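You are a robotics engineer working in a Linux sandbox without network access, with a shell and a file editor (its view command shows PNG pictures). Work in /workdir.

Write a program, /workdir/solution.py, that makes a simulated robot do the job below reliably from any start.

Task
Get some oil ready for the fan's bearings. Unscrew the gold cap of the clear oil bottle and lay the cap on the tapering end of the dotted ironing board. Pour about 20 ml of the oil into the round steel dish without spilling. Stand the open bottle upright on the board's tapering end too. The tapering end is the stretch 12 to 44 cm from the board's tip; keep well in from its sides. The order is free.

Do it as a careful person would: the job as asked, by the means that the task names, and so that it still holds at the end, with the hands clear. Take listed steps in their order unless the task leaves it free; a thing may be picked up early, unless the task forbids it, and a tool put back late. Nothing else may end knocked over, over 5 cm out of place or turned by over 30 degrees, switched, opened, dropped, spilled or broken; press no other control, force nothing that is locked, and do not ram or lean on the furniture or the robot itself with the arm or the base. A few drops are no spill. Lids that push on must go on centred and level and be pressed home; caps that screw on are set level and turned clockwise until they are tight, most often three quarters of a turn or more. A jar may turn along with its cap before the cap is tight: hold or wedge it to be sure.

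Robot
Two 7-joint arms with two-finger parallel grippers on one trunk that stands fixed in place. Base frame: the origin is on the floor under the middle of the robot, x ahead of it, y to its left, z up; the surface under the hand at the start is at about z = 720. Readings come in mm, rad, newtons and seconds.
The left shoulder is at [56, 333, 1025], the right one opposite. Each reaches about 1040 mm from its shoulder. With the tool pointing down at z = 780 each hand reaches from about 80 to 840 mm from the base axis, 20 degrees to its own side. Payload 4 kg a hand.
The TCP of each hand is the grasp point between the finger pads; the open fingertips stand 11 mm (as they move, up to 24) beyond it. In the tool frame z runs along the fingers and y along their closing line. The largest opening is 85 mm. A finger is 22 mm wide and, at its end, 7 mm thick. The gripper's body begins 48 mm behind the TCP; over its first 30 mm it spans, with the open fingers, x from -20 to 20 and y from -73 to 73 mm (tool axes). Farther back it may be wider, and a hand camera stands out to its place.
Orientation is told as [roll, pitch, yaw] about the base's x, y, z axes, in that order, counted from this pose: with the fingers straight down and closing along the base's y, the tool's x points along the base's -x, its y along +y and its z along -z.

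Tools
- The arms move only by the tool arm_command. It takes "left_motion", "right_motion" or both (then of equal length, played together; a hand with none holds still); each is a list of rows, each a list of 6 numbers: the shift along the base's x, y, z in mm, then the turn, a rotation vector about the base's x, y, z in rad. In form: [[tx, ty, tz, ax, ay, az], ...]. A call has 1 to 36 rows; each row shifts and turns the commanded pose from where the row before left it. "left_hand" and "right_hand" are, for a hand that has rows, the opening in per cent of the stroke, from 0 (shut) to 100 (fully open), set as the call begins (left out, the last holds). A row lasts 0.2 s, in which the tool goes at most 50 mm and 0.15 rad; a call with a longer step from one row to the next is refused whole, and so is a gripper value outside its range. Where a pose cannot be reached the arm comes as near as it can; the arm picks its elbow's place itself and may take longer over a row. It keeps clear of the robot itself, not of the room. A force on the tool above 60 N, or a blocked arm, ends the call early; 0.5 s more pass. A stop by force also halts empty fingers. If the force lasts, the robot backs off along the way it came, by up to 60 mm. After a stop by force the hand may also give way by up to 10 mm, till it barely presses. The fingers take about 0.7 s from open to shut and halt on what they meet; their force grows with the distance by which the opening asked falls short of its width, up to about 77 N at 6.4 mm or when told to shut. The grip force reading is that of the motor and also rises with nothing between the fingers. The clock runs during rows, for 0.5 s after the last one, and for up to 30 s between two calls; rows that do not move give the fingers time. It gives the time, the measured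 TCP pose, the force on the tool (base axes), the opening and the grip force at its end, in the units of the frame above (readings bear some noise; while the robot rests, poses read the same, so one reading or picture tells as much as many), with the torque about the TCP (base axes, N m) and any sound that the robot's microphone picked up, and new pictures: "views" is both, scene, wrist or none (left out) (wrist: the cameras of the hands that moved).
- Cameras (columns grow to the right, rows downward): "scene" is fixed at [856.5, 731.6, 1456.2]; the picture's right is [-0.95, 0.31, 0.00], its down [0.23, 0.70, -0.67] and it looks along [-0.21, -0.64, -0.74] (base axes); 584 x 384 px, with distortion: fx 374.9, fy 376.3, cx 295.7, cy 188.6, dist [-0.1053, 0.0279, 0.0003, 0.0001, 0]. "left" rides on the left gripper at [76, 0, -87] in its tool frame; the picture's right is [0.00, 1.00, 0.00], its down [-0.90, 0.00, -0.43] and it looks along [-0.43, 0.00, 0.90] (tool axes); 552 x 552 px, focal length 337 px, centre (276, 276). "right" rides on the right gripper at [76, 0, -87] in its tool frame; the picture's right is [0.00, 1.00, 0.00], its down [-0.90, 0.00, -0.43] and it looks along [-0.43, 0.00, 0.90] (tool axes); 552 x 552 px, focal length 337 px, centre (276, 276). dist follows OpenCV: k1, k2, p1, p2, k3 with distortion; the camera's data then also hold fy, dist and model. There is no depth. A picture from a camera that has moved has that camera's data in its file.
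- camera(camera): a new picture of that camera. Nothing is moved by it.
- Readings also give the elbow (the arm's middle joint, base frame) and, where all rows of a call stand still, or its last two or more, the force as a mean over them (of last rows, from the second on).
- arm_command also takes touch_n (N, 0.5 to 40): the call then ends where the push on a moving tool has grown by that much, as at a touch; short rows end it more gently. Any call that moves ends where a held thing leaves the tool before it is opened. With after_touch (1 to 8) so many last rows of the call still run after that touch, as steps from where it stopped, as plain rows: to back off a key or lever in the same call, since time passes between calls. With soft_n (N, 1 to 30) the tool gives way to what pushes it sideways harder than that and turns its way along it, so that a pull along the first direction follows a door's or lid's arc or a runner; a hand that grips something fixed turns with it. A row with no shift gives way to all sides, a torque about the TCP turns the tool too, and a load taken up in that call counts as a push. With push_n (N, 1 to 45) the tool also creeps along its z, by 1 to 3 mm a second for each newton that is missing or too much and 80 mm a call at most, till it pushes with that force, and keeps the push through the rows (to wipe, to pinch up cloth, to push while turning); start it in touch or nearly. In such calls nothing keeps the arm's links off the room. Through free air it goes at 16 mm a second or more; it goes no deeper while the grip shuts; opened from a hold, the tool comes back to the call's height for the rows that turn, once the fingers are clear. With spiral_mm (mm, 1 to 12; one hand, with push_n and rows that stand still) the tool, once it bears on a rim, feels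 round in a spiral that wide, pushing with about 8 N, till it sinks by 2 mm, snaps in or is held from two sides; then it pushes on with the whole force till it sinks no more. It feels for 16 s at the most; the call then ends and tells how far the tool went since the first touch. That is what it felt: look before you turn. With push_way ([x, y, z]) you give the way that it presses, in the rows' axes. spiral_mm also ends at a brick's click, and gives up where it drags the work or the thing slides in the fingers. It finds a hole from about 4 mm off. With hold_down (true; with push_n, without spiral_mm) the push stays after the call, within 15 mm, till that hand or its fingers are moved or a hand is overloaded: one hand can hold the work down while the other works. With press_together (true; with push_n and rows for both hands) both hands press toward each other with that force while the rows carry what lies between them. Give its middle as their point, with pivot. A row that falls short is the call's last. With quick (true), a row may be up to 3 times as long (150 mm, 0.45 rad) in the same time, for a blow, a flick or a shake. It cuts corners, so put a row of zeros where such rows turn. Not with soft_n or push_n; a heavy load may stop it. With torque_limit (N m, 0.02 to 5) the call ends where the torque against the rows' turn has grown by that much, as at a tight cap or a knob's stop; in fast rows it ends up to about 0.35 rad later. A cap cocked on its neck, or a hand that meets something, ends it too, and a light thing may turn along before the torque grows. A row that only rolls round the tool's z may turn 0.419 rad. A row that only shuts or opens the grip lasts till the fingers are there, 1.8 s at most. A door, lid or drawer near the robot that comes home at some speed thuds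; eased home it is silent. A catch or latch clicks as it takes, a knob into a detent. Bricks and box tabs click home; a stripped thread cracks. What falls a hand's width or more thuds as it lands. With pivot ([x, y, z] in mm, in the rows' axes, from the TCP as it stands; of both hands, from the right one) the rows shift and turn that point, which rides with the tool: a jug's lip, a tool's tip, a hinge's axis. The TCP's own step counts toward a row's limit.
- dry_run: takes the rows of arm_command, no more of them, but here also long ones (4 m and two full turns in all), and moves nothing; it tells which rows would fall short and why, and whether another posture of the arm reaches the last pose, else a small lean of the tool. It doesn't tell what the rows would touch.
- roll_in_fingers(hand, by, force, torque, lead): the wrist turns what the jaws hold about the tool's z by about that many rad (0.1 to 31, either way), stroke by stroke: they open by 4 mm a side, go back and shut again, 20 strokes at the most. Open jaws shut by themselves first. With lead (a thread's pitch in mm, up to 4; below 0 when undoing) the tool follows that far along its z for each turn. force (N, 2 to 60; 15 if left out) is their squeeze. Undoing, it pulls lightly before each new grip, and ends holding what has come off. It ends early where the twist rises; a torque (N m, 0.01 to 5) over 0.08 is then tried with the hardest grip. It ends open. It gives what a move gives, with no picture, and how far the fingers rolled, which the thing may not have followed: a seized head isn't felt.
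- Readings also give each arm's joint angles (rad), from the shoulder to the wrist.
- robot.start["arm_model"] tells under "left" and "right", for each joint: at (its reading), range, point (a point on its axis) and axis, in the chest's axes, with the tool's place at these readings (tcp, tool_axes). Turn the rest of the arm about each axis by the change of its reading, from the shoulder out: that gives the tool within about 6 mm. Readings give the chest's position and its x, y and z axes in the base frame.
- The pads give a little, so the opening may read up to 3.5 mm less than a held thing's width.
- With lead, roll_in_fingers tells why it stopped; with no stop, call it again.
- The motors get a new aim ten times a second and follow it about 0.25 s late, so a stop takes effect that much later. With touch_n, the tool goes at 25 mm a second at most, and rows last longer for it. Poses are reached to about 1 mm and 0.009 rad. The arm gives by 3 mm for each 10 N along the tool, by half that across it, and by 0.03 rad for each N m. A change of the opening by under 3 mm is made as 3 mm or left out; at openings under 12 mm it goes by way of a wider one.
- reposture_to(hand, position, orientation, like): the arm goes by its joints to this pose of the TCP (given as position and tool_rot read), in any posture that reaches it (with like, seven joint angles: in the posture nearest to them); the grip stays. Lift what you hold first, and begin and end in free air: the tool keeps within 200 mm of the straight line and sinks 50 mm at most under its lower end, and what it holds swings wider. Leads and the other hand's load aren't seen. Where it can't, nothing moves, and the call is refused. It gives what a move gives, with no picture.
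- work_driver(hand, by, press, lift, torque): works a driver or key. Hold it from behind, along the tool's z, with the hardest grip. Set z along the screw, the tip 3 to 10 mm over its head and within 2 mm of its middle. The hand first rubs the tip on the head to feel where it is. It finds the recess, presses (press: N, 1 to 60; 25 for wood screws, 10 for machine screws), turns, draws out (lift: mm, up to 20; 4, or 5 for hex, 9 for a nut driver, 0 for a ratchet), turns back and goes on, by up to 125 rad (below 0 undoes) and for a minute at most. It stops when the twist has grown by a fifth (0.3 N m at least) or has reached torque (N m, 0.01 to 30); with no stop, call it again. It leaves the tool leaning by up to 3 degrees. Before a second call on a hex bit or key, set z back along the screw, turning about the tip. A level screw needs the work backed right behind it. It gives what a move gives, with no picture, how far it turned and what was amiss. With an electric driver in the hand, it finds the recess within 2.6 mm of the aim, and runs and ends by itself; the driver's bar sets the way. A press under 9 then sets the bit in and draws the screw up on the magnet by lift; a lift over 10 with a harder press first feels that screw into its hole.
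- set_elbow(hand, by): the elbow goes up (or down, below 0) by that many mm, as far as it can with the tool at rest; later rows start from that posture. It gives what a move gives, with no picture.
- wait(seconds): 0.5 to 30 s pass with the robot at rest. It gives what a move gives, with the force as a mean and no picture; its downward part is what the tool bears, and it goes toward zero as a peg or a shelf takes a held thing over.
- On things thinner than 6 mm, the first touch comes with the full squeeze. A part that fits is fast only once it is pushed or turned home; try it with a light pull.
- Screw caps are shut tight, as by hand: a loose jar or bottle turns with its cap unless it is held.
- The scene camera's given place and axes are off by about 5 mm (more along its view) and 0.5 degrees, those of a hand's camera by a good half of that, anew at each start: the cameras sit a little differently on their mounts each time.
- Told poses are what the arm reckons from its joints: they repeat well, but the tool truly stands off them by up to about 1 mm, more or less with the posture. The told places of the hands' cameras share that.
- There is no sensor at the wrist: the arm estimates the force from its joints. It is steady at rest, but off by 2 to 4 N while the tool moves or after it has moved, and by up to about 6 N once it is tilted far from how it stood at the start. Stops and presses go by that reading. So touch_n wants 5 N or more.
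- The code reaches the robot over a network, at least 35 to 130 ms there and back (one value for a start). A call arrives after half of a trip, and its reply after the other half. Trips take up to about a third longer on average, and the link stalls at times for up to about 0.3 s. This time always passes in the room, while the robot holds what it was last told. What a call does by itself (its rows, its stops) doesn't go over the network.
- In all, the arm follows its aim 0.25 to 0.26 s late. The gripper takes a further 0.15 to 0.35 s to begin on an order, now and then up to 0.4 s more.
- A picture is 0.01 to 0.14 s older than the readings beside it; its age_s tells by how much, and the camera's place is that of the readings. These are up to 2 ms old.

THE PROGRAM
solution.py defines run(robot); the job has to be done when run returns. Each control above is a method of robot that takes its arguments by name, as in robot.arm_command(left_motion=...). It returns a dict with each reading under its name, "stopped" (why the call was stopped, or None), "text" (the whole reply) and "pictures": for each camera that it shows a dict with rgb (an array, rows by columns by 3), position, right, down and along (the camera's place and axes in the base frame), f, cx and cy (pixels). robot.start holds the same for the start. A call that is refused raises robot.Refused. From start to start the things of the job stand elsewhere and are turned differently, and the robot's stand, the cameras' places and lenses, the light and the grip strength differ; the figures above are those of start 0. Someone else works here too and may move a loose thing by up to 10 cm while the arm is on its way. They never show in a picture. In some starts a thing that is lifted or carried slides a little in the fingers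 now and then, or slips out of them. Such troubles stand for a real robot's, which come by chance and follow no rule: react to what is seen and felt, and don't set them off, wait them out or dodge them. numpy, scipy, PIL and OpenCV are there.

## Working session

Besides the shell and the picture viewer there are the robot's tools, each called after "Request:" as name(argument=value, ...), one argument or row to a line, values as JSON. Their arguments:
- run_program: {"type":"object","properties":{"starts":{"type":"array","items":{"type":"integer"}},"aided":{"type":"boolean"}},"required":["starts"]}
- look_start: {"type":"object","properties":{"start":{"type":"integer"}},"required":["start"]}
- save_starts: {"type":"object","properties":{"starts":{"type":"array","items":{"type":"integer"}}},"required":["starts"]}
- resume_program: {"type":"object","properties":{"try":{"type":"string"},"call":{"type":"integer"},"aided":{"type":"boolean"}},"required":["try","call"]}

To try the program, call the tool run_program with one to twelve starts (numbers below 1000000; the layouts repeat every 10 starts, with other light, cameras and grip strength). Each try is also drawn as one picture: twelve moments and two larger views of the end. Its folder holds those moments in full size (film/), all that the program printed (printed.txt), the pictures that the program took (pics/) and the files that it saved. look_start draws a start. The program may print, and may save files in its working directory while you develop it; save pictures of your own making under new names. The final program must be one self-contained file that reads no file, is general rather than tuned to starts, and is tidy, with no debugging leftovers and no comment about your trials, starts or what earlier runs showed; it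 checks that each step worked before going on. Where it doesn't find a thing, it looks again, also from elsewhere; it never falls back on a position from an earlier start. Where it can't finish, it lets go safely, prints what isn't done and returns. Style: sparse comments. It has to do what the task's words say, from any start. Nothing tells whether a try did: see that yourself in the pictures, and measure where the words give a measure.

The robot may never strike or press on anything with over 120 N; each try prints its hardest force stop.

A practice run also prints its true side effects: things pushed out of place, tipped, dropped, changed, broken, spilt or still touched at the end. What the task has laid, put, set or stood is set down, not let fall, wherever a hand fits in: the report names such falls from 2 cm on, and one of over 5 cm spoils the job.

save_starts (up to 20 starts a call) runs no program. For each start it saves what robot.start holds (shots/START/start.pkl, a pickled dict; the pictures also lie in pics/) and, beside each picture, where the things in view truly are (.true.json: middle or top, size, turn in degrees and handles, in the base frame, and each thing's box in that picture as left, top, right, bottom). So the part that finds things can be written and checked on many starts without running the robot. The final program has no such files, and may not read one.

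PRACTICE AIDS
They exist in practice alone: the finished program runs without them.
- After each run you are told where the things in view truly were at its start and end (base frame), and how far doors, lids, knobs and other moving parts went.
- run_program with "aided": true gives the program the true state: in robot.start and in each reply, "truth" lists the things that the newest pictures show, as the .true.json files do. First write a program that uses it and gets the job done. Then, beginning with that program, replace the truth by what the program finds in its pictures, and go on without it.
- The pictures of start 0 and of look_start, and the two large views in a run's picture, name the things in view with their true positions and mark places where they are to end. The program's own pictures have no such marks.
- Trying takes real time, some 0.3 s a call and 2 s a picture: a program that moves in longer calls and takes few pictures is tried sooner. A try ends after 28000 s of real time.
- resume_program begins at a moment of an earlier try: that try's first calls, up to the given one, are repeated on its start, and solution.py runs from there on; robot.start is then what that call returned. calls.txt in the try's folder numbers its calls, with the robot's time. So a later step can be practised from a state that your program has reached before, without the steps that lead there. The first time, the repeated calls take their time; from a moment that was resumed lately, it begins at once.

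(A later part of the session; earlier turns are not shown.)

```bash
cd /workdir; cat src/d_arm.py src/e_pour.py
```

```text
class Arm:
    WRIST, NEAREST, FARTHEST = 309.0, 340.0, 718.0

    def __init__(self, robot, readings, hand):
        self.robot, self.readings, self.hand = robot, readings, hand
        model = robot.start["arm_model"][hand]
        chest = np.array(robot.start["chest axes"], float).T
        origin = np.array(robot.start["chest position"], float)
        self.zero = np.array(model["at"])
        self.low, self.high = np.array(model["range"]).T
        self.points = np.array(model["point"]) @ chest.T + origin
        self.axes = np.array([unit(chest @ axis) for axis in model["axis"]])
        self.tcp = chest @ model["tcp"] + origin
        self.tool = Rotation.from_matrix(chest @ np.array(model["tool_axes"]).T).as_matrix()
        self.shoulder = self.points[1]
        self.camera_shift = np.zeros(3)

    def read(self, name):
        return np.array(self.readings[f"{self.hand}_{name}"], float)

    @property
    def p(self):
        return self.read("position")

    @property
    def R(self):
        return Rotation.from_euler("xyz", self.read("tool_rot")).as_matrix() @ TOOL_DOWN

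    def holds(self, width):
        return abs(self.read("width") - width) < 4.5 and self.read("grasp_force") > 8

    def forward(self, q):
        """Tool pose, and the elbow's angle round the shoulder-wrist line (0 on top, below 0 to the right)."""
        R, t, points = np.eye(3), np.zeros(3), []
        for point, axis, angle in zip(self.points, self.axes, q - self.zero):
            points.append(R @ point + t)
            R = R @ turn(axis, angle)
            t = points[-1] - R @ point
        line, elbow = unit(points[5] - points[1]), points[3] - points[1]
        left = unit(np.cross(UP, line))
        return R @ self.tcp + t, R @ self.tool, np.arctan2(elbow @ left, elbow @ np.cross(line, left))

    def solve(self, p, R, seed, swivel):
        def residual(q):
            tp, tR, now = self.forward(q)
            return np.r_[tp - p, 300 * cv2.Rodrigues(tR @ R.T)[0].ravel(), 30 * (now - swivel)]
        low, high = self.low + 0.05, self.high - 0.05
        fit = least_squares(residual, np.clip(seed, low + 1e-3, high - 1e-3), bounds=(low, high), max_nfev=80)
        return fit.x if np.linalg.norm(fit.fun) < 3 else None

    def spare_reach(self, p, R):
        span = np.linalg.norm(p - self.WRIST * R[:, 2] - self.shoulder, axis=-1)
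        return np.minimum(span - self.NEAREST, self.FARTHEST - span)

    def bearing(self, p):
        return np.arctan2(p[1] - self.shoulder[1], p[0] - self.shoulder[0])

    def call(self, name, **arguments):
        reply = getattr(self.robot, name)(**arguments)
        self.readings.update(reply)
        trace(self, name, arguments, reply)  #DBG
        return reply

    def rest(self, seconds):
        self.call("wait", seconds=seconds)

    def look(self):
        view = View(self.robot.camera(camera=self.hand)["pictures"][self.hand])
        view.position += self.R @ self.camera_shift
        return view

    def follow(self, poses, **options):
        rows = [np.r_[p1 - p0, rotvec(R1 @ R0.T)].tolist()
                for (p0, R0), (p1, R1) in zip([(self.p, self.R)] + poses, poses)]
        for first in range(0, len(rows), 36):
            stopped = self.call("arm_command", **{self.hand + "_motion": rows[first:first + 36]}, **options)["stopped"]
            if stopped:
                return stopped
        return None

    def line(self, p, R, step, spin):
        p0, R0 = self.p, self.R
        twist = rotvec(R @ R0.T)
        n = int(np.ceil(max(np.linalg.norm(p - p0) / step, np.linalg.norm(twist) / spin, 1)))
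        shares = np.cumsum([1.0] if n == 1 else [0.5] + [1.0] * (n - 1) + [0.5]) / n
        return [(p0 + s * (p - p0), turn(twist, s) @ R0) for s in shares]

    def move(self, p, R=None, step=30.0, spin=0.1):
        R = self.R if R is None else R
        for _ in range(2):
            stopped = self.follow(self.line(p, R, step, spin))
            if np.linalg.norm(self.p - p) < 5 and np.linalg.norm(rotvec(R @ self.R.T)) < 0.04:
                return
            print("move short", self.hand, p, self.p, stopped, self.read("joint angles"))  #DBG
        raise Trouble(f"the {self.hand} hand did not get to {p.round()}: {stopped}")

    def touch_down(self, depth):
        """Sink by at most depth; tells whether the hand or its load met something."""
        return bool(self.follow(self.line(self.p - depth * UP, self.R, 2.0, 0.1), touch_n=5))

    def open_to(self, width):
        self.call("arm_command", **{self.hand + "_motion": [[0.0] * 6], self.hand + "_hand": min(width / 0.85, 100)})

    def take_posture(self, q):
        p, R, _ = self.forward(np.array(q, float))
        self.repose(p, R, q)

    def change_posture(self, p, R, seed, swivel):
        q = self.solve(p, R, np.array(seed, float), swivel)
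        if q is None:
            raise Trouble(f"the {self.hand} arm has no posture for {p.round()}")
        self.repose(p, R, q)

    def repose(self, p, R, q):
        angles = Rotation.from_matrix(R @ TOOL_DOWN).as_euler("xyz")
        reply = self.call("reposture_to", hand=self.hand, position=p.tolist(), orientation=angles.tolist(),
                          like=[float(angle) for angle in q])
        if np.linalg.norm(self.p - p) > 15:
            raise Trouble(f"the {self.hand} arm could not change its posture: {reply['stopped']}")


def oil_kept(tilt, head):
    """Upright level of the oil that stays in the tilted bottle when it stands head over the lip."""
    heights = np.arange(2.5, BOTTLE_H, 1.0)
    radii = np.interp(heights, [96, 103, 110], [OIL_R, 15.5, 8.3])
    surface = BOTTLE_H * np.cos(tilt) - radii[-1] * np.sin(tilt) + head
    chord = np.clip((surface - heights * np.cos(tilt)) / (radii * np.sin(tilt)), -1, 1)
    areas = radii ** 2 * (np.arccos(-chord) + chord * np.sqrt(1 - chord ** 2))
    return areas.sum() / (np.pi * OIL_R ** 2)
```

```bash
cd /workdir; cat src/f_job.py; cat dev/dbg.py dev/build.sh
```

```text
class Job:
    DOSE = 20.0
    BOTTLE_DIP, CAP_DIP = rad(12), rad(48)
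    GRASP_AT, GRASP_DEPTH, CARRY = 68.0, 6.0, 45.0
    HOLD_AZ, CAP_AZ = rad(-45), rad(70)

    def __init__(self, robot):
        readings = dict(robot.start)
        self.left, self.right = Arm(robot, readings, "left"), Arm(robot, readings, "right")
        self.board = self.dish = self.cap = None
        self.capped, self.slid = True, False
        self.foot = self.spine = None       # of the held bottle, in the left tool's axes
        self.to_do = ["unscrew the cap", "lay the cap down", "pour the oil", "stand the bottle"]

    def run(self):
        bottle = self.survey()
        self.take_bottle(bottle)
        self.board.free |= (self.board.distance(bottle) < 35) | (self.board.distance(self.bottle_foot()) < 35)
        self.set_bottle_down(self.work_place(), self.HOLD_AZ)
        self.unscrew()
        self.to_do.pop(0)
        self.lay_cap()
        self.to_do.pop(0)
        home = self.home_place()
        self.pour(home)
        self.to_do.pop(0)
        self.leave_bottle()
        self.to_do.pop(0)

    # Looking round

    def survey(self):
        left, right = self.left, self.right
        right.move(np.array([540.0, -380.0, 1060.0]))
        right.change_posture(np.array([560.0, -360.0, 1020.0]), aim(rad(60), rad(90)), [-0.3, 0.5, -0.5, 1.3, 0.3, 1.3, 0.8], -0.3)
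        # The fan stands by the left shoulder: the elbow goes over it and then stays on the inside.
        q = left.read("joint angles")
        q[1] = 0.15
        left.take_posture(q)
        left.take_posture([0.9, 0.15, 0.8, 1.4, -0.3, 0.9, 0.3])
        left.change_posture(np.array([600.0, 290.0, 1087.0]), aim(0, rad(59)), left.read("joint angles"), -0.9)
        views = [left.look()]
        left.move(np.array([600.0, 50.0, 1087.0]))
        views.append(left.look())
        self.board = Board(views)
        self.dish, score = max((find_dish(view, self.board) for view in views), key=lambda found: found[1])
        if score < 0.55:
            raise Trouble("the dish was not found")
        caps = [find_cap(view, CAP_AT, self.board.holds) for view in views]
        left.change_posture(np.array([790.0, 120.0, 980.0]), aim(rad(-12), self.BOTTLE_DIP), [1.0, 1.1, 1.1, 1.8, 0.1, -0.8, -1.0], -0.9)
        caps.append(find_cap(left.look(), CAP_AT, self.board.holds))
        caps = [cap for cap in caps if cap is not None]
        dbg(self, "survey", self.board.tip, self.dish, round(score, 2), caps)  #DBG
        return at_height(caps[-1], 0) if caps else self.search_bottle()

    def search_bottle(self):
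        left = self.left
        left.move(np.r_[left.p[:2], 980.0])
        for x, y, az, dip in [(760, 120, -12, 30), (720, 60, -35, 30), (760, 200, 15, 30), (640, 120, 15, 40), (640, 0, -10, 40)]:
            left.move(np.array([x, y, 1000.0]), aim(rad(az), rad(dip)))
            cap = find_cap(left.look(), CAP_AT, self.board.holds)
            if cap is not None:
                return at_height(cap, 0)
        raise Trouble("the bottle was not found")

    # The bottle in the left hand

    def grasp_pose(self, foot, az):
        return foot + self.GRASP_AT * UP - self.GRASP_DEPTH * heading(az), aim(az, self.BOTTLE_DIP)

    def approach_az(self, foot):
        """From the shoulder's side, or turned so far that the wrist is not cramped."""
        for az in self.left.bearing(foot) + rad(np.arange(0, 60, 5)):
            p, R = self.grasp_pose(foot, az)
            wrist = p - (85 + Arm.WRIST) * R[:, 2] - self.left.shoulder
            if np.linalg.norm(wrist[:2]) > Arm.NEAREST:
                break
        return az

    def take_bottle(self, foot):
        left = self.left
        for _ in range(6):
            az = self.approach_az(foot)
            left.open_to(85)
            p, R = self.grasp_pose(foot, az)
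            left.move(np.r_[(p - 85 * R[:, 2])[:2], max(left.p[2], 930.0)], R)
            for back, up in [(85, 65), (80, 0), (55, 0), (30, 0), (0, 0)]:
                left.move(p - back * R[:, 2] + up * UP, R, step=20)
                cap = find_cap(left.look(), CAP_AT, self.board.holds)
                dbg(self, "approach", back, cap) if cap is None or np.linalg.norm((cap - foot)[:2]) > 6 else None  #DBG
                if cap is None or np.linalg.norm((cap - foot)[:2]) > (25 if up else 10):
                    break
                foot = at_height(cap, 0)
                p, R = self.grasp_pose(foot, az)
            else:
                if self.grip_bottle():
                    return
                left.open_to(85)
            left.move(left.p - max(80 - back, 0) * R[:, 2], step=20)
            left.move(np.r_[left.p[:2], 930.0])
            foot = self.search_bottle() if cap is None else at_height(cap, 0)
        raise Trouble("the bottle could not be taken")

    def grip_bottle(self):
        """Shut on the standing bottle, whose known height and centring also true up the camera."""
        left = self.left
        left.open_to(30)
        if not left.holds(2 * BOTTLE_R):
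            return False
        p, R = left.p, left.R
        self.foot, self.spine = R.T @ (at_height(p + self.GRASP_DEPTH * unit(R[:, 2] * [1, 1, 0]), 0) - p), R.T @ UP
        seen = self.see_held_bottle()
        if seen is None:
            return False
        foot = seen[0] + self.marker_at() * (seen[1] - self.spine)
        shift = self.spine * (self.spine @ (self.foot - foot)) - foot * [0, 1, 0]
        left.camera_shift += shift
        self.foot, self.slid = foot + shift, False
        dbg(self, "gripped", left.camera_shift, self.foot, np.degrees(seen[1][2] - self.spine[2]).round(1))  #DBG
        return True

    def marker_at(self):
        return CAP_AT if self.capped else COLLAR_AT

    def see_held_bottle(self, view=None):
        """Foot and axis of the bottle in the tool's axes."""
        view, p, R = view or self.left.look(), self.left.p, self.left.R
        expected = p + R @ (self.foot + self.marker_at() * self.spine)
        seen = (find_held_cap if self.capped else find_collar)(view, expected, R @ self.spine, R[:, 1])
        if seen is None:
            return None
        return R.T @ (seen[0] - self.marker_at() * seen[1] - p), R.T @ seen[1]

    def check_bottle(self, view=None):
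        """Follow the bottle if it has slid in the fingers."""
        if not self.left.holds(2 * BOTTLE_R):
            dbg(self, "LOST")  #DBG
            raise Trouble("the bottle has left the hand")
        seen = self.see_held_bottle(view)
        if seen is None:
            dbg(self, "UNSEEN")  #DBG
            return
        moved = seen[0] - self.foot + self.marker_at() * (seen[1] - self.spine)
        if np.linalg.norm(moved[[0, 2]]) > 1.0 or np.linalg.norm(seen[1] - self.spine) > rad(2):
            dbg(self, "SLID", moved, np.degrees(seen[1][2] - self.spine[2]).round(1))  #DBG
            self.foot, self.spine = seen
            self.slid = True

    def bottle_pose(self, foot, az):
        R = aim(az, np.clip(np.arctan2(-self.spine[2], self.spine[0]), rad(7), rad(30)))
        return foot - R @ self.foot, R

    def bottle_foot(self):
        return self.left.p + self.left.R @ self.foot

    def left_az(self):
        return np.arctan2(*self.left.R[1::-1, 2])

    def shift_bottle(self, foot, az, step):
        stopped = self.left.follow(self.left.line(*self.bottle_pose(foot, az), step, 0.08))
        dbg(self, "STOPPED", stopped) if stopped else None  #DBG
        self.check_bottle()

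    def carry_bottle(self, place, az):
        """Bring the bottle over a place in stretches; where it slides, stand it down and take it afresh."""
        for _ in range(24):
            foot = self.bottle_foot()
            way, twist = at_height(place, self.CARRY) - foot, az - self.left_az()
            if self.slid:
                self.rest_bottle()
            elif way[2] > 10:
                self.shift_bottle(at_height(foot, self.CARRY), self.left_az(), 10)
            elif np.linalg.norm(way) > 4 or abs(twist) > 0.03:
                share = 1 / np.ceil(max(np.linalg.norm(way), 1) / 170)
                self.shift_bottle(foot + share * way, az - (1 - share) * twist, 22)
            else:
                return
        raise Trouble("the bottle could not be carried")

    def rest_bottle(self):
        board, foot = self.board, self.bottle_foot()
        room = np.minimum(board.room(board.free), board.margin)
        place, _ = board.best(np.minimum(room, 32) - 0.15 * board.distance(foot))
        for _ in range(3):
            foot = self.bottle_foot()
            if np.linalg.norm((place - foot)[:2]) > 5:
                self.shift_bottle(at_height(foot, 35), self.left_az(), 10)
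                self.shift_bottle(at_height(place, 35), self.left_az(), 20)
        self.lower_bottle()

    def lower_bottle(self):
        left = self.left
        foot = self.bottle_foot()
        left.follow(left.line(*self.bottle_pose(at_height(foot, max(foot[2] - BOARD_Z, 4)), self.left_az()), 10, 0.05))
        touched = left.touch_down(self.bottle_foot()[2] - BOARD_Z + 12)
        self.check_bottle()
        dbg(self, "set down", touched, self.bottle_foot(), left.read("ft_force"))  #DBG
        if self.bottle_foot()[2] > BOARD_Z + 8:
            raise Trouble("the bottle did not meet the board")
        if self.slid:
            self.reseat()

    def set_bottle_down(self, place, az):
        self.carry_bottle(place, az)
        self.lower_bottle()

    def reseat(self):
        """Let the bottle stand by itself and take it afresh."""
        left = self.left
        left.open_to(46)
        left.open_to(60)
        self.spine = left.R.T @ UP
        seen = self.see_held_bottle()
        foot = left.p + left.R @ (self.foot if seen is None else seen[0] + self.marker_at() * (seen[1] - self.spine))
        left.move(*self.grasp_pose(at_height(foot, 0), self.left_az()), step=8, spin=0.04)
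        if not self.grip_bottle():
            raise Trouble("the bottle could not be taken afresh")

    def work_place(self):
        """Where the right hand can stand straight over the cap."""
        board = self.board
        room = board.room(board.free)
        spare = self.right.spare_reach(board.CELLS + (CAP_AT + 45) * UP, TOOL_DOWN)
        merit = np.minimum.reduce([room, board.margin - 10, 45 + 3 * spare, np.full(room.shape, 55.0)])
        place, best = board.best(merit - 0.01 * board.along)
        dbg(self, "work place", place, round(best, 1))  #DBG
        return place

    # The cap

    def sight_cap(self):
        """Find the cap's axis from two sides, so that the camera's own offset drops out."""
        right = self.right
        cap = self.bottle_foot() + CAP_AT * UP
        right.move(cap + [-40, -110, 70], aim(rad(10), rad(90)), spin=0.14)
        rows, seen = [], []
        for az in rad([0, 125, 60]):
            right.move(cap + 45 * UP, aim(az, rad(90)), spin=0.14)
            found = find_cap(right.look(), CAP_AT, lambda centre: np.linalg.norm(centre - cap) < 30)
            if found is not None:
                rows.append(np.hstack([np.eye(2), -right.R[:2, :2]]))
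                seen.append(found)
        if len(seen) < 2:
            raise Trouble("the right hand could not see the cap")
        x = np.linalg.lstsq(np.vstack(rows), np.array(seen)[:, :2].ravel(), rcond=None)[0]
        right.camera_shift += [x[2], x[3], np.mean(seen, axis=0)[2] - BOARD_Z - CAP_AT]
        shift = self.left.R.T @ (at_height(x, CAP_AT) - cap)
        dbg(self, "sight", x, right.camera_shift, shift, (np.vstack(rows) @ x - np.array(seen)[:, :2].ravel()))  #DBG
        self.left.camera_shift += shift
        self.foot = self.foot + shift
        return at_height(x, CAP_AT)

    def unscrew(self):
        left, right = self.left, self.right
        cap = self.sight_cap()
        right.open_to(42)
        right.move(cap + 10 * UP, step=10)
        for _ in range(4):
            reply = right.call("roll_in_fingers", hand="right", by=-6.5, force=30, lead=-3, torque=1.0)
            dbg(self, "roll", reply["stopped"], right.p - cap, right.read("width"), right.read("grasp_force"))  #DBG
            if right.holds(2 * CAP_R):
                return
        raise Trouble("the cap does not come off")

    def cap_pose(self, cap, az):
        return cap + 10 * UP - 7 * heading(az), aim(az, self.CAP_DIP)

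    def take_loose_cap(self):
        """Leave the loose cap on the neck and take it again at a slant, with which the hand reaches farther."""
        left, right = self.left, self.right
        right.touch_down(10)
        right.open_to(42)
        right.move(right.p + 45 * UP, step=15)
        neck = self.bottle_foot() + CAP_AT * UP
        cap = find_cap(left.look(), CAP_AT, lambda centre: np.linalg.norm(centre - neck) < 25)
        if cap is None:
            raise Trouble("the cap is no longer on the neck")
        p, R = self.cap_pose(cap, self.CAP_AZ)
        right.move(p - 45 * R[:, 2] + 10 * UP, aim(self.CAP_AZ, rad(90)), spin=0.14)
        right.move(p - 45 * R[:, 2], R)
        right.move(p, R, step=10)
        right.open_to(19)
        right.move(p + 35 * UP, step=8)
        self.capped = False
        right.look()  #DBG
        dbg(self, "cap up", cap - neck, right.read("width"), right.read("grasp_force"))  #DBG
        if not right.holds(2 * CAP_R):
            raise Trouble("the cap was not taken")
        self.check_bottle()

    def overlook(self):
        """The right hand's view of the tapering end."""
        right = self.right
        middle = self.board.tip + 280 * self.board.axis
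        az = right.bearing(middle)
        right.move(at_height(middle - 200 * heading(az), 215), aim(az, self.CAP_DIP))
        view = right.look()
        view.hide(right.p + circle(22, 15, right.R[:, 2]))
        self.board.update(view)
        dish, score = find_dish(view, self.board)
        dbg(self, "overlook", dish, round(score, 2))  #DBG
        if score > 0.55:
            self.dish = dish
        return view

    def lay_cap(self):
        left, right, board = self.left, self.right, self.board
        self.take_loose_cap()
        right.move(right.p + [-30, -100, 10])
        self.carry_bottle(board.tip + 55 * board.axis, rad(20))
        self.overlook()
        az = right.bearing(board.tip + 380 * board.axis)
        spare = right.spare_reach(*self.cap_pose(board.CELLS + CAP_H / 2 * UP, az))
        merit = np.minimum.reduce([board.depth_in_end(), board.room(board.free) - 5, 40 + 2 * spare,
                                   board.distance(self.dish) - DISH_R - 20])
        place, best = board.best(np.minimum(merit, 45) + 0.02 * board.along)
        p, R = self.cap_pose(at_height(place, CAP_H / 2), az)
        right.move(p + 60 * UP, R)
        right.move(p + 32 * UP, R, step=15)
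        touched = right.touch_down(42)
        dbg(self, "cap down", place, round(best, 1), touched, right.p - p, right.read("width"))  #DBG
        right.open_to(42)
        right.move(right.p + 50 * UP - 25 * heading(az), step=15)
        self.cap = find_cap(self.overlook(), CAP_H / 2, board.holds)
        dbg(self, "cap laid", self.cap)  #DBG
        if self.cap is None or board.at(board.depth_in_end(), self.cap) < 5:
            raise Trouble("the cap does not lie on the tapering end")
        right.move(np.array([600.0, -250.0, 980.0]))

    # The oil

    def home_place(self):
        board = self.board
        room = board.room(board.free)
        merit = np.minimum.reduce([board.depth_in_end(), room + 5, board.distance(self.cap) - 30,
                                   board.distance(self.dish) - DISH_R - 15])
        behind = np.roll(room, -45, axis=0)
        place, best = board.best(np.minimum(merit, 45) + 0.3 * np.minimum(behind, 30) + 0.05 * merit)
        dbg(self, "home", place, round(best, 1))  #DBG
        return place

    def level(self):
        left = self.left
        readings = []
        for _ in range(4):
            left.rest(1.5)
            view = left.look()
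            self.check_bottle(view)
            level, clearness = read_level(view, self.bottle_foot(), left.R @ self.spine, self.board.white)
            readings.append((clearness, level))
            dbg(self, "level", round(level, 1), round(clearness, 3), rec(self, view))  #DBG
            if clearness > 0.02:
                break
        return max(readings)[1]

    def pour_pose(self, az, roll):
        R = aim(az, self.BOTTLE_DIP, -roll)
        spine, mouth = R @ self.spine, R @ (self.foot + BOTTLE_H * self.spine)
        p = self.dish - 12 * heading(az + np.pi / 2) - mouth
        lowest = (R @ self.foot)[2] - BOTTLE_R * np.hypot(*spine[:2])
        p[2] = BOARD_Z + max(91 - mouth[2], self.CARRY - lowest, 88)
        return p, R

    def roll_for(self, tilt):
        return brentq(lambda roll: (aim(0, self.BOTTLE_DIP, -roll) @ self.spine)[2] - np.cos(tilt), rad(30), rad(150))

    def sweep(self, az, start, end, step):
        rolls = np.linspace(start, end, int(np.ceil(abs(end - start) / rad(step))) + 1)[1:]
        stopped = self.left.follow([self.pour_pose(az, roll) for roll in rolls])
        if stopped:
            raise Trouble(f"the pouring hand was stopped: {stopped}")

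    def tip_bottle(self, tilt, seconds):
        left = self.left
        az = left.bearing(self.dish - [0, 77, 0]) + rad(3)
        p, R = self.pour_pose(az, 0.0)
        self.carry_bottle(p + R @ self.foot, az)
        left.move(p, R)
        ready, full = self.roll_for(rad(72)), self.roll_for(tilt)
        self.sweep(az, 0.0, ready, 5)
        view = left.look()
        view.hide(left.p + (self.foot + np.vstack([circle(21, 0, self.spine), circle(21, 135, self.spine)])) @ left.R.T)
        dish, score = find_dish(view, self.board, self.dish)
        dbg(self, "dish at pour", dish - self.dish, round(score, 2))  #DBG
        self.sweep(az, ready, self.roll_for(rad(86)), 3)
        self.sweep(az, self.roll_for(rad(86)), full, 0.5)
        left.rest(seconds)
        reached = np.arccos((left.R @ self.spine)[2])
        self.sweep(az, full, ready, 3)
        left.rest(1.0)
        self.sweep(az, ready, 0.0, 5)
        return reached

    def pour(self, home):
        az = self.left.bearing(home)
        self.set_bottle_down(home, az)
        first = level = self.level()
        goal = first - self.DOSE / ML_PER_MM
        tilt = 0.0
        for _ in range(6):
            wanted = max(goal + 1.0, 4.0)
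            if tilt:
                tilt += rad(np.clip((level - goal) / 4.5, 0.5, 2.5))
            else:
                tilt = brentq(lambda angle: oil_kept(angle, 4.6) - wanted, rad(70), rad(115))
            reached = self.tip_bottle(tilt, 5.0)
            self.set_bottle_down(home, az)
            level = self.level()
            dbg(self, "poured", np.degrees([tilt, reached]).round(2), round((first - level) * ML_PER_MM, 1))  #DBG
            if (first - level) * ML_PER_MM > self.DOSE - 2.2:
                return
        raise Trouble(f"only {(first - level) * ML_PER_MM:.0f} ml came out")

    def leave_bottle(self):
        left = self.left
        foot, R = self.bottle_foot(), left.R
        left.open_to(46)
        left.open_to(70)
        left.move(left.p - 60 * R[:, 2], step=15)
        seen = find_collar(left.look(), foot + COLLAR_AT * UP, UP, R[:, 1])
        dbg(self, "left", foot, seen)  #DBG
        left.move(left.p - 30 * R[:, 2] + 110 * UP)
        if seen is None or abs(seen[0][2] - BOARD_Z - COLLAR_AT) > 8:
            raise Trouble("the bottle was not seen standing")


def run(robot):
    job = Job(robot)
    try:
        job.run()
    except (Trouble, robot.Refused) as trouble:
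        print(f"Stopped: {trouble}. Not done: {', '.join(job.to_do)}.")


np.set_printoptions(precision=1, suppress=True, linewidth=250)
LOG = []


def dbg(job, tag, *things):
    L = job.left
    q = L.read("joint angles")
    line = "%5.1f %s " % (L.readings["time_s"], tag) + " ".join(str(t) for t in things if t is not None) + " sw%.1f" % L.forward(q)[2]
    open("log.txt", "a").write(line + "\n")
    if tag.isupper() or tag in ("poured", "approach"):
        print(line)


def rec(job, view):
    import pickle
    LOG.append(dict(rgb=view.rgb.astype("u1"), position=view.position, right=view.axes[0], down=view.axes[1], along=view.axes[2], f=view.f, cx=276, cy=276,
                    foot=job.bottle_foot(), axis=job.left.R @ job.spine, white=job.board.white))
    pickle.dump(LOG, open("levels.pkl", "wb"))


def trace(arm, name, args, reply):
    r = arm.readings
    line = "%6.1f %s %s n=%d p=%s w=%s g=%s F=%s %s" % (r["time_s"], arm.hand[0], name[:6], len(args.get(arm.hand + "_motion", [])), r[arm.hand + "_position"], r[arm.hand + "_width"],
            r[arm.hand + "_grasp_force"], r[arm.hand + "_ft_force"], reply["stopped"] or "")
    for t in reply.get("truth") or []:
        if t["name"] in ("oil bottle", "oil bottle cap"):
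            hand = "left" if t["name"] == "oil bottle" else "right"
            R = Rotation.from_euler("xyz", r[hand + "_tool_rot"]).as_matrix() @ TOOL_DOWN
            line += " | %s %s tilt %s rel %s" % (t["name"][-3:], t["centre"], t["tilt"], (np.array(t["centre"]) - r[hand + "_position"]) @ R)
    line += " ".join(l for l in reply["text"].split("\n") if "sound" in l or "heard" in l)
    open("trace.txt", "a").write(line + "\n")
#!/bin/bash
cd /workdir
if [ "$1" = final ]; then cat src/[a-z]_*.py | grep -v '#DBG' > solution.py; else cat src/[a-z]_*.py dev/dbg.py > solution.py; fi
python -m py_compile solution.py && wc -l solution.py
```

```bash
cd /workdir; ls runs | tail -20; for s in 24 27 28; do echo == $s; cat runs/013_start$s/log.txt; tail -12 runs/013_start$s/trace.txt | cut -c1-330; done
```

```text
008_start0
009_start0
010_start1
010_start2
010_start3
010_start4
010_start5
010_start8
011_start21
011_start23
012_start21
012_start23
013_start20
013_start22
013_start23
013_start24
013_start25
013_start26
013_start27
013_start28
== 24
 36.1 survey [814.2 560.  720. ] [900.5 355.2 720. ] 0.87 [array([778.4, 168.3, 844. ]), array([779. , 168.8, 844. ])] sw-0.8
 48.4 gripped [-1.4  0.7  0.3] [-66.3   0.   19.4] 1.2 sw-0.9
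 48.4 work place [686. -63. 720.] 40.9 sw-0.9
 62.3 SLID [-0.1 -0.1 -1.4] 0.9 sw-0.9
 62.3 set down True [684.8 -60.9 720.1] [-0.8 -2.1 -1.1] sw-0.9
 67.5 gripped [-1.7  1.2  0.4] [-64.9  -0.   20.5] 0.5 sw-0.9
 78.5 sight [684.6 -59.8   2.5  -0.2] [ 2.5 -0.2 -0.7] [-0.6 -0.8 -2.8] [-0.  0. -0.  0.] sw-0.9
108.1 roll it has come off its thread and is still held [-1.2 -1.1 18.1] 24.4 62.4 sw-0.9
123.7 cap up [-0.3 -0.1  2.2] 24.4 27.4 sw-0.9
123.7 SLID [-1.1 -0.2  0.4] -0.3 sw-0.9
128.2 set down True [686.  -60.6 719.3] [-1.3 -1.8  1.2] sw-0.9
133.5 gripped [-2.   1.2 -2.5] [-64.9   0.   20.5] -0.0 sw-0.9
142.2 SLID [-5.   0.1 -3.5] -2.3 sw-0.9
149.9 set down True [756.8 361.6 719.4] [ 0.9 -0.9  2.8] sw-0.9
155.5 gripped [-1.4  1.2 -2.7] [-65.3   0.   21.3] 0.2 sw-0.9
162.8 overlook [901.5 357.  720. ] 0.84 sw-0.9
171.9 cap down [814. 179. 720.] 52.6 True [0.8 0.2 3.3] 24.4 sw-0.9
176.9 overlook [902.5 357.  720. ] 0.84 sw-0.9
176.9 cap laid [818.  180.4 732. ] sw-0.9
181.8 home [868. 247. 720.] 56.7 sw-0.9
184.1 SLID [-6.1  0.1 -5.4] -3.6 sw-0.9
189.5 set down True [837.8 358.3 741.6] [0.  0.6 1.7] sw-0.9
 166.4 r arm_co n=8 p=[807.4, 175.0, 800.8] w=24.4 g=28.2 F=[-0.4, 1.0, -0.8]  | tle [818.0, 505.0, 831.0] tilt 0 rel [-0.7 -0.1  7.5] | cap [814.0, 179.0, 792.0] tilt 0 rel [-0.2  0.4 11.7]
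 167.5 r arm_co n=3 p=[808.3, 174.7, 774.1] w=24.4 g=28.1 F=[-0.5, 1.3, -1.1]  | tle [818.0, 505.0, 831.0] tilt 0 rel [-0.5 -0.   7.5] | cap [815.0, 179.0, 765.0] tilt 0 rel [-0.1  0.1 12.1]
 171.9 r arm_co n=22 p=[809.0, 175.3, 745.3] w=24.4 g=28.1 F=[0.3, 1.3, -0.5] stopped in row 19 (right hand): the force on the tool changed by as much as was asked; the commanded pose now lies on the row's line, as far along as the tool got | tle [818.0, 505.0, 831.0] tilt 0 rel [-0.5 -0.   7.5] | cap [815.0, 179.0, 736.0] tilt 
 173.2 r arm_co n=1 p=[809.0, 175.3, 745.1] w=42.4 g=0.0 F=[0.4, 1.7, -1.0]  | tle [818.0, 505.0, 831.0] tilt 0 rel [-0.5 -0.   7.5] | cap [815.0, 179.0, 732.0] tilt 0 rel [-3.5  0.2 14.5]
 174.8 r arm_co n=5 p=[787.4, 161.1, 795.4] w=42.4 g=0.1 F=[1.0, 2.6, -0.8]  | tle [818.0, 505.0, 831.0] tilt 0 rel [-0.3 -0.   7.5] | cap [815.0, 179.0, 732.0] tilt 0 rel [-18.    0.4  69.1]
 176.9 r arm_co n=7 p=[676.0, 155.9, 934.6] w=42.4 g=0.1 F=[-0.4, 1.0, 0.7]  | tle [817.0, 505.0, 831.0] tilt 0 rel [-0.5 -0.3  6.7] | cap [815.0, 179.0, 732.0] tilt 0 rel [-44.2  67.3 233.3]
 181.8 r arm_co n=15 p=[599.8, -250.4, 979.3] w=42.4 g=0.0 F=[1.6, 1.4, -1.4]  | tle [818.0, 505.0, 831.0] tilt 0 rel [-0.3 -0.1  7.5] | cap [815.0, 179.0, 732.0] tilt 0 rel [ 156.6 -204.4  474.9]
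 184.1 l arm_co n=7 p=[835.2, 374.7, 833.0] w=37.2 g=36.7 F=[0.0, 1.2, -1.1]  | tle [838.0, 375.0, 826.0] tilt 3 rel [-6.3  0.   4.2] | cap [815.0, 179.0, 732.0] tilt 0 rel [ 157.4 -204.3  474.3]
 185.2 l arm_co n=1 p=[840.1, 375.8, 827.6] w=37.2 g=37.0 F=[1.2, -0.5, -0.9]  | tle [842.0, 377.0, 821.0] tilt 0 rel [-5.8 -1.   3.7] | cap [815.0, 179.0, 732.0] tilt 0 rel [ 157.2 -204.2  474.2]
 186.1 l arm_co n=1 p=[834.6, 358.1, 828.9] w=37.2 g=36.8 F=[1.5, -1.5, -0.9]  | tle [837.0, 359.0, 822.0] tilt 1 rel [-6.  -0.6  4.3] | cap [815.0, 179.0, 732.0] tilt 0 rel [ 157.2 -204.2  474.2]
 187.0 l arm_co n=1 p=[834.6, 358.1, 829.1] w=37.2 g=37.0 F=[3.1, 1.2, -1.5]  | tle [837.0, 359.0, 822.0] tilt 0 rel [-6.2 -0.6  4.3] | cap [815.0, 179.0, 732.0] tilt 0 rel [ 157.2 -204.2  474.2]
 189.5 l arm_co n=25 p=[834.6, 358.0, 814.8] w=37.2 g=37.0 F=[0.0, 0.6, 1.7] stopped in row 10 (left hand): the force on the tool changed by as much as was asked; the commanded pose now lies on the row's line, as far along as the tool got | tle [837.0, 359.0, 808.0] tilt 0 rel [-5.9 -0.7  4.2] | cap [815.0, 179.0, 732.0] tilt 0 
== 27
 36.4 survey [814.5 507.1 720. ] [916.3 289.7 720. ] 0.88 [array([725.7, 121.9, 844. ]), array([726.1, 126. , 844. ])] sw-0.9
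 50.0 gripped [-3.2 -2.2  0.7] [-65.9  -0.   19.6] 1.0 sw-1.2
 50.0 work place [ 686. -117.  720.] 40.9 sw-1.2
 54.7 SLID [-4.  -0.9 -3.4] 0.4 sw-1.1
 62.3 set down True [696.2   9.1 720.1] [ 1.4 -0.6  7.7] sw-1.1
 67.9 gripped [-3.2 -1.9  0.7] [-65.3  -0.   20.6] 0.8 sw-1.1
 72.0 SLID [-2.6  0.  -3.2] 0.3 sw-1.1
 79.0 set down True [ 683.4 -114.2  720.3] [ 2.  -0.2  5.7] sw-1.1
 84.3 gripped [-3.3 -1.3  0.7] [-65.8   0.   20.4] 1.2 sw-1.1
 90.7 set down True [ 685.9 -115.5  741.4] [0.1 0.3 5.9] sw-1.1
  67.9 l arm_co n=1 p=[693.0, 9.0, 788.2] w=37.1 g=44.0 F=[2.2, -0.4, 6.1]  | tle [698.0, 7.0, 787.0] tilt 0 rel [-0.1  0.1  5.5] | cap [698.0, 7.0, 845.0] tilt 0 rel [387.1 -62.6 175.9]
  69.9 l arm_co n=6 p=[693.4, 9.9, 834.0] w=37.1 g=43.9 F=[1.8, -0.9, 3.0]  | tle [699.0, 8.0, 832.0] tilt 0 rel [-0.7 -0.2  6.2] | cap [699.0, 8.0, 890.0] tilt 0 rel [388.5 -62.4 130.9]
  72.0 l arm_co n=7 p=[681.1, -112.3, 832.1] w=37.1 g=43.9 F=[1.2, -0.2, 3.7]  | tle [684.0, -115.0, 828.0] tilt 1 rel [-3.2 -0.1  4.7] | cap [683.0, -114.0, 886.0] tilt 1 rel [274.7 -15.6 134.7]
  73.2 l arm_co n=1 p=[680.9, -112.2, 832.1] w=37.1 g=43.8 F=[0.6, -0.9, 3.8]  | tle [683.0, -115.0, 828.0] tilt 1 rel [-3.3  0.5  4.2] | cap [682.0, -114.0, 886.0] tilt 1 rel [274.2 -16.5 134.6]
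  79.0 l arm_co n=29 p=[681.3, -112.3, 790.4] w=37.1 g=44.0 F=[2.0, -0.2, 5.7] stopped in row 26 (left hand): the force on the tool changed by as much as was asked; the commanded pose now lies on the row's line, as far along as the tool got | tle [684.0, -115.0, 787.0] tilt 1 rel [-2.6  0.   4.4] | cap [683.0, -114.0, 845.0] til
  80.4 l arm_co n=1 p=[681.3, -112.2, 790.4] w=46.4 g=0.2 F=[2.0, 0.0, 5.3]  | tle [685.0, -116.0, 786.0] tilt 0 rel [-3.2  0.1  6.1] | cap [685.0, -116.0, 844.0] tilt 0 rel [273.8 -12.7 176.6]
  81.4 l arm_co n=1 p=[681.4, -112.2, 790.4] w=60.5 g=0.1 F=[2.0, 0.1, 5.3]  | tle [685.0, -116.0, 786.0] tilt 0 rel [-3.3  0.1  6. ] | cap [685.0, -116.0, 844.0] tilt 0 rel [273.9 -12.7 176.6]
  82.3 l arm_co n=1 p=[680.6, -111.8, 788.4] w=60.0 g=0.0 F=[2.5, -0.1, 5.5]  | tle [685.0, -116.0, 786.0] tilt 0 rel [-1.1 -0.2  6.4] | cap [685.0, -116.0, 844.0] tilt 0 rel [273.9 -12.7 176.6]
  84.3 l arm_co n=1 p=[680.7, -111.8, 788.6] w=37.1 g=43.7 F=[2.2, 0.3, 7.9]  | tle [685.0, -116.0, 786.0] tilt 0 rel [-1.3 -0.1  6.4] | cap [685.0, -116.0, 844.0] tilt 0 rel [273.8 -12.6 176.7]
  86.3 l arm_co n=6 p=[680.9, -111.5, 833.4] w=37.1 g=44.4 F=[1.1, 0.7, 2.5]  | tle [685.0, -116.0, 831.0] tilt 0 rel [-1.1  0.3  6.5] | cap [685.0, -116.0, 889.0] tilt 0 rel [273.9 -12.9 131.6]
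  87.4 l arm_co n=1 p=[681.0, -111.4, 833.2] w=37.1 g=44.2 F=[1.2, 0.7, 2.4]  | tle [685.0, -116.0, 831.0] tilt 0 rel [-0.9  0.4  6.4] | cap [685.0, -116.0, 889.0] tilt 0 rel [273.9 -12.9 131.6]
  90.7 l arm_co n=30 p=[681.6, -111.2, 810.0] w=37.1 g=43.9 F=[0.1, 0.3, 5.9] stopped in row 14 (left hand): the force on the tool changed by as much as was asked; the commanded pose now lies on the row's line, as far along as the tool got | tle [686.0, -116.0, 808.0] tilt 0 rel [-0.6  0.3  6.8] | cap [686.0, -116.0, 866.0] tilt
== 28
 31.4 survey [811.4 458.9 720. ] [950.  86. 720.] 0.93 [array([697.7,  39.9, 844. ]), array([699.9,  40.4, 844. ])] sw-0.9
 45.0 gripped [-0.2  2.   0. ] [-65.6  -0.   19.8] 0.9 sw-1.1
 45.0 work place [ 749. -272.  720.] 41.1 sw-1.1
 47.7 LOST  sw-1.0
  20.0 l repost n=0 p=[599.5, 289.8, 1086.9] w=85.2 g=0.1 F=[-0.4, -1.2, -1.0]  | tle [699.0, 40.0, 786.0] tilt 0 rel [-69.9 248.7 310. ] | cap [699.0, 40.0, 844.0] tilt 0 rel [415.6 -77.7 178. ]
  22.5 l arm_co n=9 p=[600.5, 49.6, 1086.4] w=85.2 g=0.0 F=[-0.2, 0.3, -0.9]  | tle [699.0, 40.0, 786.0] tilt 0 rel [-70.9   9.6 308.1] | cap [699.0, 40.0, 844.0] tilt 0 rel [415.7 -77.7 178.1]
  31.4 l repost n=0 p=[790.0, 120.1, 979.9] w=85.2 g=0.3 F=[-0.6, 0.9, -1.8]  | tle [699.0, 40.0, 786.0] tilt 0 rel [-204.7   96.9  -31.8] | cap [699.0, 40.0, 844.0] tilt 0 rel [415.6 -77.7 178.1]
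  32.4 l arm_co n=1 p=[790.0, 120.1, 979.9] w=85.2 g=0.1 F=[-0.7, 0.9, -1.8]  | tle [699.0, 40.0, 786.0] tilt 0 rel [-204.6   97.   -31.8] | cap [699.0, 40.0, 844.0] tilt 0 rel [415.6 -77.7 178.1]
  34.5 l arm_co n=8 p=[612.0, 55.9, 980.4] w=85.2 g=0.1 F=[-0.4, 0.2, -0.8]  | tle [699.0, 40.0, 786.0] tilt 0 rel [-170.8    0.7  128.2] | cap [699.0, 40.0, 844.0] tilt 0 rel [415.6 -77.6 178. ]
  36.5 l arm_co n=7 p=[612.2, 54.4, 869.6] w=85.2 g=0.0 F=[-0.4, 0.3, -0.2]  | tle [699.0, 40.0, 786.0] tilt 0 rel [-63.7   0.3 103.3] | cap [699.0, 40.0, 844.0] tilt 0 rel [415.6 -77.7 178.1]
  38.4 l arm_co n=5 p=[615.7, 54.6, 804.7] w=85.2 g=0.1 F=[-0.5, 0.9, -2.4]  | tle [699.0, 40.0, 786.0] tilt 0 rel [-0.7  0.5 86.6] | cap [699.0, 40.0, 844.0] tilt 0 rel [415.6 -77.7 178.1]
  39.8 l arm_co n=3 p=[644.3, 50.1, 800.0] w=85.2 g=0.1 F=[0.1, 0.6, -1.5]  | tle [699.0, 40.0, 786.0] tilt 0 rel [-2.1  0.9 57.3] | cap [699.0, 40.0, 844.0] tilt 0 rel [415.6 -77.7 178.1]
  41.3 l arm_co n=3 p=[666.5, 45.5, 794.8] w=85.2 g=0.1 F=[-0.3, 0.2, -1.7]  | tle [699.0, 40.0, 786.0] tilt 0 rel [-1.7  0.1 34.1] | cap [699.0, 40.0, 844.0] tilt 0 rel [415.6 -77.7 178.1]
  42.7 l arm_co n=3 p=[694.2, 41.8, 788.1] w=85.2 g=0.2 F=[-0.6, 0.2, -1.6]  | tle [699.0, 40.0, 786.0] tilt 0 rel [-1.   1.   5.4] | cap [699.0, 40.0, 844.0] tilt 0 rel [415.6 -77.7 178.1]
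  45.0 l arm_co n=1 p=[694.2, 41.9, 788.3] w=38.0 g=77.4 F=[-1.7, -1.1, 0.9]  | tle [700.0, 41.0, 787.0] tilt 0 rel [-0.1 -0.1  6. ] | cap [700.0, 42.0, 845.0] tilt 0 rel [417.9 -77.7 177.1]
  47.7 l arm_co n=6 p=[694.7, 42.5, 833.7] w=37.2 g=0.0 F=[0.2, 0.9, -1.4]  | tle [693.0, 43.0, 803.0] tilt 11 rel [-30.4  -0.1   4.6] | cap [682.0, 44.0, 860.0] tilt 11 rel [410.7 -94.5 162. ]
```

```bash
cd /workdir; ls runs/013_start28 runs/013_start28/pics runs/013_start28/film; tail -3 runs/013_start28/calls.txt | cut -c1-400; cat runs/013_start28/printed.txt; grep -h "touch\|as much" runs/013_start2*/trace.txt | cut -c1-130 | head -60
```

```text
runs/013_start28:
calls.txt
film
film.png
log.txt
pics
printed.txt
solution.py
trace.txt

runs/013_start28/film:
00_0s.png
01_8s.png
02_8s.png
03_17s.png
04_22s.png
05_31s.png
06_31s.png
07_37s.png
08_43s.png
09_48s.png
10_48s.png
11_48s.png

runs/013_start28/pics:
000_left.json
000_left.png
000_right.json
000_right.png
000_scene.json
000_scene.png
008_left.json
008_left.png
011_left.json
011_left.png
014_left.json
014_left.png
019_left.json
019_left.png
021_left.json
021_left.png
023_left.json
023_left.png
025_left.json
025_left.png
028_left.json
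028_left.png
030_left.json
030_left.png
23 45.0 s arm_command
24 45.1 s camera
25 47.7 s arm_command
 47.7 LOST  sw-1.0
Stopped: the bottle has left the hand. Not done: unscrew the cap, lay the cap down, pour the oil, stand the bottle.
  63.1 l arm_co n=30 p=[684.4, -60.8, 787.8] w=38.0 g=59.9 F=[-1.2, 1.0, -0.7] stopped in row 27 (left hand): the force on the too
 106.7 r arm_co n=6 p=[690.4, -67.1, 856.5] w=24.5 g=60.6 F=[0.9, -1.5, 0.4] stopped in row 6 (right hand): the force on the tool 
 141.2 l arm_co n=25 p=[748.3, 363.1, 787.4] w=37.5 g=59.0 F=[-0.6, 2.6, -0.3] stopped in row 22 (left hand): the force on the too
 164.2 r arm_co n=22 p=[812.0, 173.5, 744.6] w=24.0 g=34.5 F=[1.9, -0.9, 2.5] stopped in row 19 (right hand): the force on the too
 183.5 l arm_co n=30 p=[854.4, 355.9, 788.5] w=37.5 g=59.4 F=[1.5, 2.1, 0.9] stopped in row 26 (left hand): the force on the tool 
 223.5 l arm_co n=30 p=[854.6, 356.2, 788.4] w=37.5 g=58.3 F=[-0.2, 2.8, 0.6] stopped in row 27 (left hand): the force on the tool
 264.2 l arm_co n=30 p=[854.0, 355.7, 788.4] w=37.5 g=58.3 F=[-1.1, 3.0, 0.8] stopped in row 26 (left hand): the force on the tool
  66.0 l arm_co n=30 p=[678.7, -107.0, 788.6] w=38.4 g=75.5 F=[-0.2, -3.7, -2.1] stopped in row 28 (left hand): the force on the t
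 108.9 r arm_co n=6 p=[678.5, -108.5, 856.9] w=24.5 g=76.1 F=[-1.6, -1.1, 2.4] stopped in row 6 (right hand): the force on the too
 137.8 l arm_co n=25 p=[710.2, 38.8, 788.5] w=38.4 g=74.4 F=[-1.4, -2.8, -2.8] stopped in row 21 (left hand): the force on the too
 158.3 l arm_co n=25 p=[740.2, 311.6, 788.4] w=38.4 g=76.1 F=[0.0, -2.7, -1.2] stopped in row 22 (left hand): the force on the too
 181.3 r arm_co n=22 p=[802.0, 118.1, 744.9] w=24.5 g=46.5 F=[0.8, -0.8, 3.2] stopped in row 19 (right hand): the force on the too
 200.1 l arm_co n=30 p=[848.7, 304.5, 787.4] w=38.4 g=75.4 F=[-0.1, -3.5, -1.0] stopped in row 26 (left hand): the force on the to
 211.4 l arm_co n=29 p=[848.8, 304.5, 787.5] w=38.4 g=75.2 F=[0.2, -3.8, -1.2] stopped in row 26 (left hand): the force on the too
 229.4 l arm_co n=25 p=[872.3, 141.1, 787.7] w=38.1 g=70.8 F=[0.5, -3.3, -1.1] stopped in row 21 (left hand): the force on the too
 271.9 l arm_co n=30 p=[849.8, 303.9, 788.4] w=37.5 g=73.7 F=[-0.4, -3.4, -0.7] stopped in row 27 (left hand): the force on the to
 311.8 l arm_co n=30 p=[850.8, 304.8, 788.8] w=37.2 g=72.0 F=[-0.3, -2.9, -1.0] stopped in row 26 (left hand): the force on the to
 326.1 l arm_co n=31 p=[850.1, 304.4, 787.6] w=37.2 g=75.4 F=[0.1, -4.1, -2.2] stopped in row 28 (left hand): the force on the too
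  60.3 l arm_co n=29 p=[677.3, -2.2, 789.5] w=37.2 g=58.1 F=[2.0, 1.5, 2.5] stopped in row 25 (left hand): the force on the tool c
  77.6 l arm_co n=30 p=[681.1, -113.7, 787.9] w=37.2 g=59.0 F=[2.3, -0.4, 1.9] stopped in row 27 (left hand): the force on the too
 120.2 r arm_co n=6 p=[686.9, -118.9, 855.9] w=24.3 g=61.2 F=[-1.5, 0.5, 4.1] stopped in row 6 (right hand): the force on the tool
 161.2 r arm_co n=22 p=[800.5, 115.3, 745.6] w=23.9 g=35.1 F=[0.7, 1.8, 3.0] stopped in row 19 (right hand): the force on the tool
 179.8 l arm_co n=30 p=[852.4, 309.6, 788.0] w=37.2 g=59.2 F=[0.9, 0.8, 3.9] stopped in row 26 (left hand): the force on the tool 
 219.5 l arm_co n=30 p=[851.6, 309.7, 787.9] w=37.2 g=58.4 F=[2.4, 0.5, 5.0] stopped in row 25 (left hand): the force on the tool 
 259.0 l arm_co n=29 p=[855.2, 309.6, 789.8] w=37.2 g=58.0 F=[2.4, -0.2, 5.0] stopped in row 26 (left hand): the force on the tool
 272.8 l arm_co n=30 p=[855.2, 310.9, 788.3] w=37.2 g=58.9 F=[3.5, -1.1, 3.1] stopped in row 26 (left hand): the force on the tool
 286.6 l arm_co n=30 p=[852.2, 310.4, 787.6] w=37.2 g=58.9 F=[1.7, -2.3, 4.9] stopped in row 26 (left hand): the force on the tool
  62.3 l arm_co n=30 p=[683.2, -59.7, 788.8] w=38.0 g=47.3 F=[-0.8, -2.1, -1.1] stopped in row 27 (left hand): the force on the to
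 109.9 r arm_co n=6 p=[683.4, -60.0, 856.2] w=24.4 g=62.9 F=[0.7, 1.4, 0.9] stopped in row 6 (right hand): the force on the tool c
 128.2 l arm_co n=9 p=[682.3, -58.8, 788.2] w=37.7 g=37.2 F=[-1.3, -1.8, 1.2] stopped in row 6 (left hand): the force on the tool 
 149.9 l arm_co n=25 p=[753.9, 361.1, 791.5] w=37.2 g=37.0 F=[0.9, -0.9, 2.8] stopped in row 21 (left hand): the force on the tool
 171.9 r arm_co n=22 p=[809.0, 175.3, 745.3] w=24.4 g=28.1 F=[0.3, 1.3, -0.5] stopped in row 19 (right hand): the force on the too
 189.5 l arm_co n=25 p=[834.6, 358.0, 814.8] w=37.2 g=37.0 F=[0.0, 0.6, 1.7] stopped in row 10 (left hand): the force on the tool 
  63.3 l arm_co n=30 p=[680.8, -115.9, 788.3] w=37.6 g=59.6 F=[3.4, -1.9, -0.9] stopped in row 26 (left hand): the force on the to
 106.2 r arm_co n=6 p=[687.0, -121.5, 857.1] w=23.9 g=61.0 F=[-1.4, 2.4, 1.9] stopped in row 6 (right hand): the force on the tool
 148.8 r arm_co n=22 p=[802.2, 113.7, 744.9] w=24.4 g=35.8 F=[-3.3, 1.7, 0.0] stopped in row 19 (right hand): the force on the too
 170.6 l arm_co n=30 p=[858.5, 179.3, 788.1] w=37.6 g=59.0 F=[4.1, -2.3, -1.6] stopped in row 26 (left hand): the force on the too
 211.9 l arm_co n=30 p=[859.1, 180.0, 788.3] w=37.6 g=58.9 F=[3.1, -1.4, -2.5] stopped in row 27 (left hand): the force on the too
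 251.6 l arm_co n=30 p=[859.5, 179.8, 788.2] w=37.6 g=57.9 F=[3.2, -2.8, -2.5] stopped in row 26 (left hand): the force on the too
  61.1 l arm_co n=30 p=[684.5, -109.0, 788.8] w=38.3 g=60.0 F=[-0.2, 1.8, -1.1] stopped in row 26 (left hand): the force on the to
 103.9 r arm_co n=6 p=[685.7, -109.2, 856.7] w=24.0 g=61.0 F=[-1.8, -0.6, 3.3] stopped in row 6 (right hand): the force on the too
 147.5 r arm_co n=22 p=[798.6, 118.8, 745.2] w=24.3 g=35.6 F=[0.6, 0.0, 2.7] stopped in row 19 (right hand): the force on the tool
 168.8 l arm_co n=30 p=[856.6, 246.4, 788.8] w=38.1 g=59.4 F=[0.0, -0.2, -3.8] stopped in row 26 (left hand): the force on the too
 210.2 l arm_co n=30 p=[855.5, 246.6, 788.7] w=38.1 g=58.5 F=[0.0, -1.3, -3.9] stopped in row 26 (left hand): the force on the too
 251.4 l arm_co n=29 p=[856.5, 247.0, 788.7] w=38.1 g=58.5 F=[0.1, 0.1, -4.5] stopped in row 27 (left hand): the force on the tool
 293.6 l arm_co n=30 p=[855.9, 247.1, 788.8] w=38.1 g=58.7 F=[-0.9, -0.3, -4.7] stopped in row 27 (left hand): the force on the to
  62.3 l arm_co n=25 p=[695.3, 9.0, 791.8] w=37.1 g=42.9 F=[1.4, -0.6, 7.7] stopped in row 20 (left hand): the force on the tool c
  79.0 l arm_co n=29 p=[681.3, -112.3, 790.4] w=37.1 g=44.0 F=[2.0, -0.2, 5.7] stopped in row 26 (left hand): the force on the too
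  90.7 l arm_co n=30 p=[681.6, -111.2, 810.0] w=37.1 g=43.9 F=[0.1, 0.3, 5.9] stopped in row 14 (left hand): the force on the tool
```

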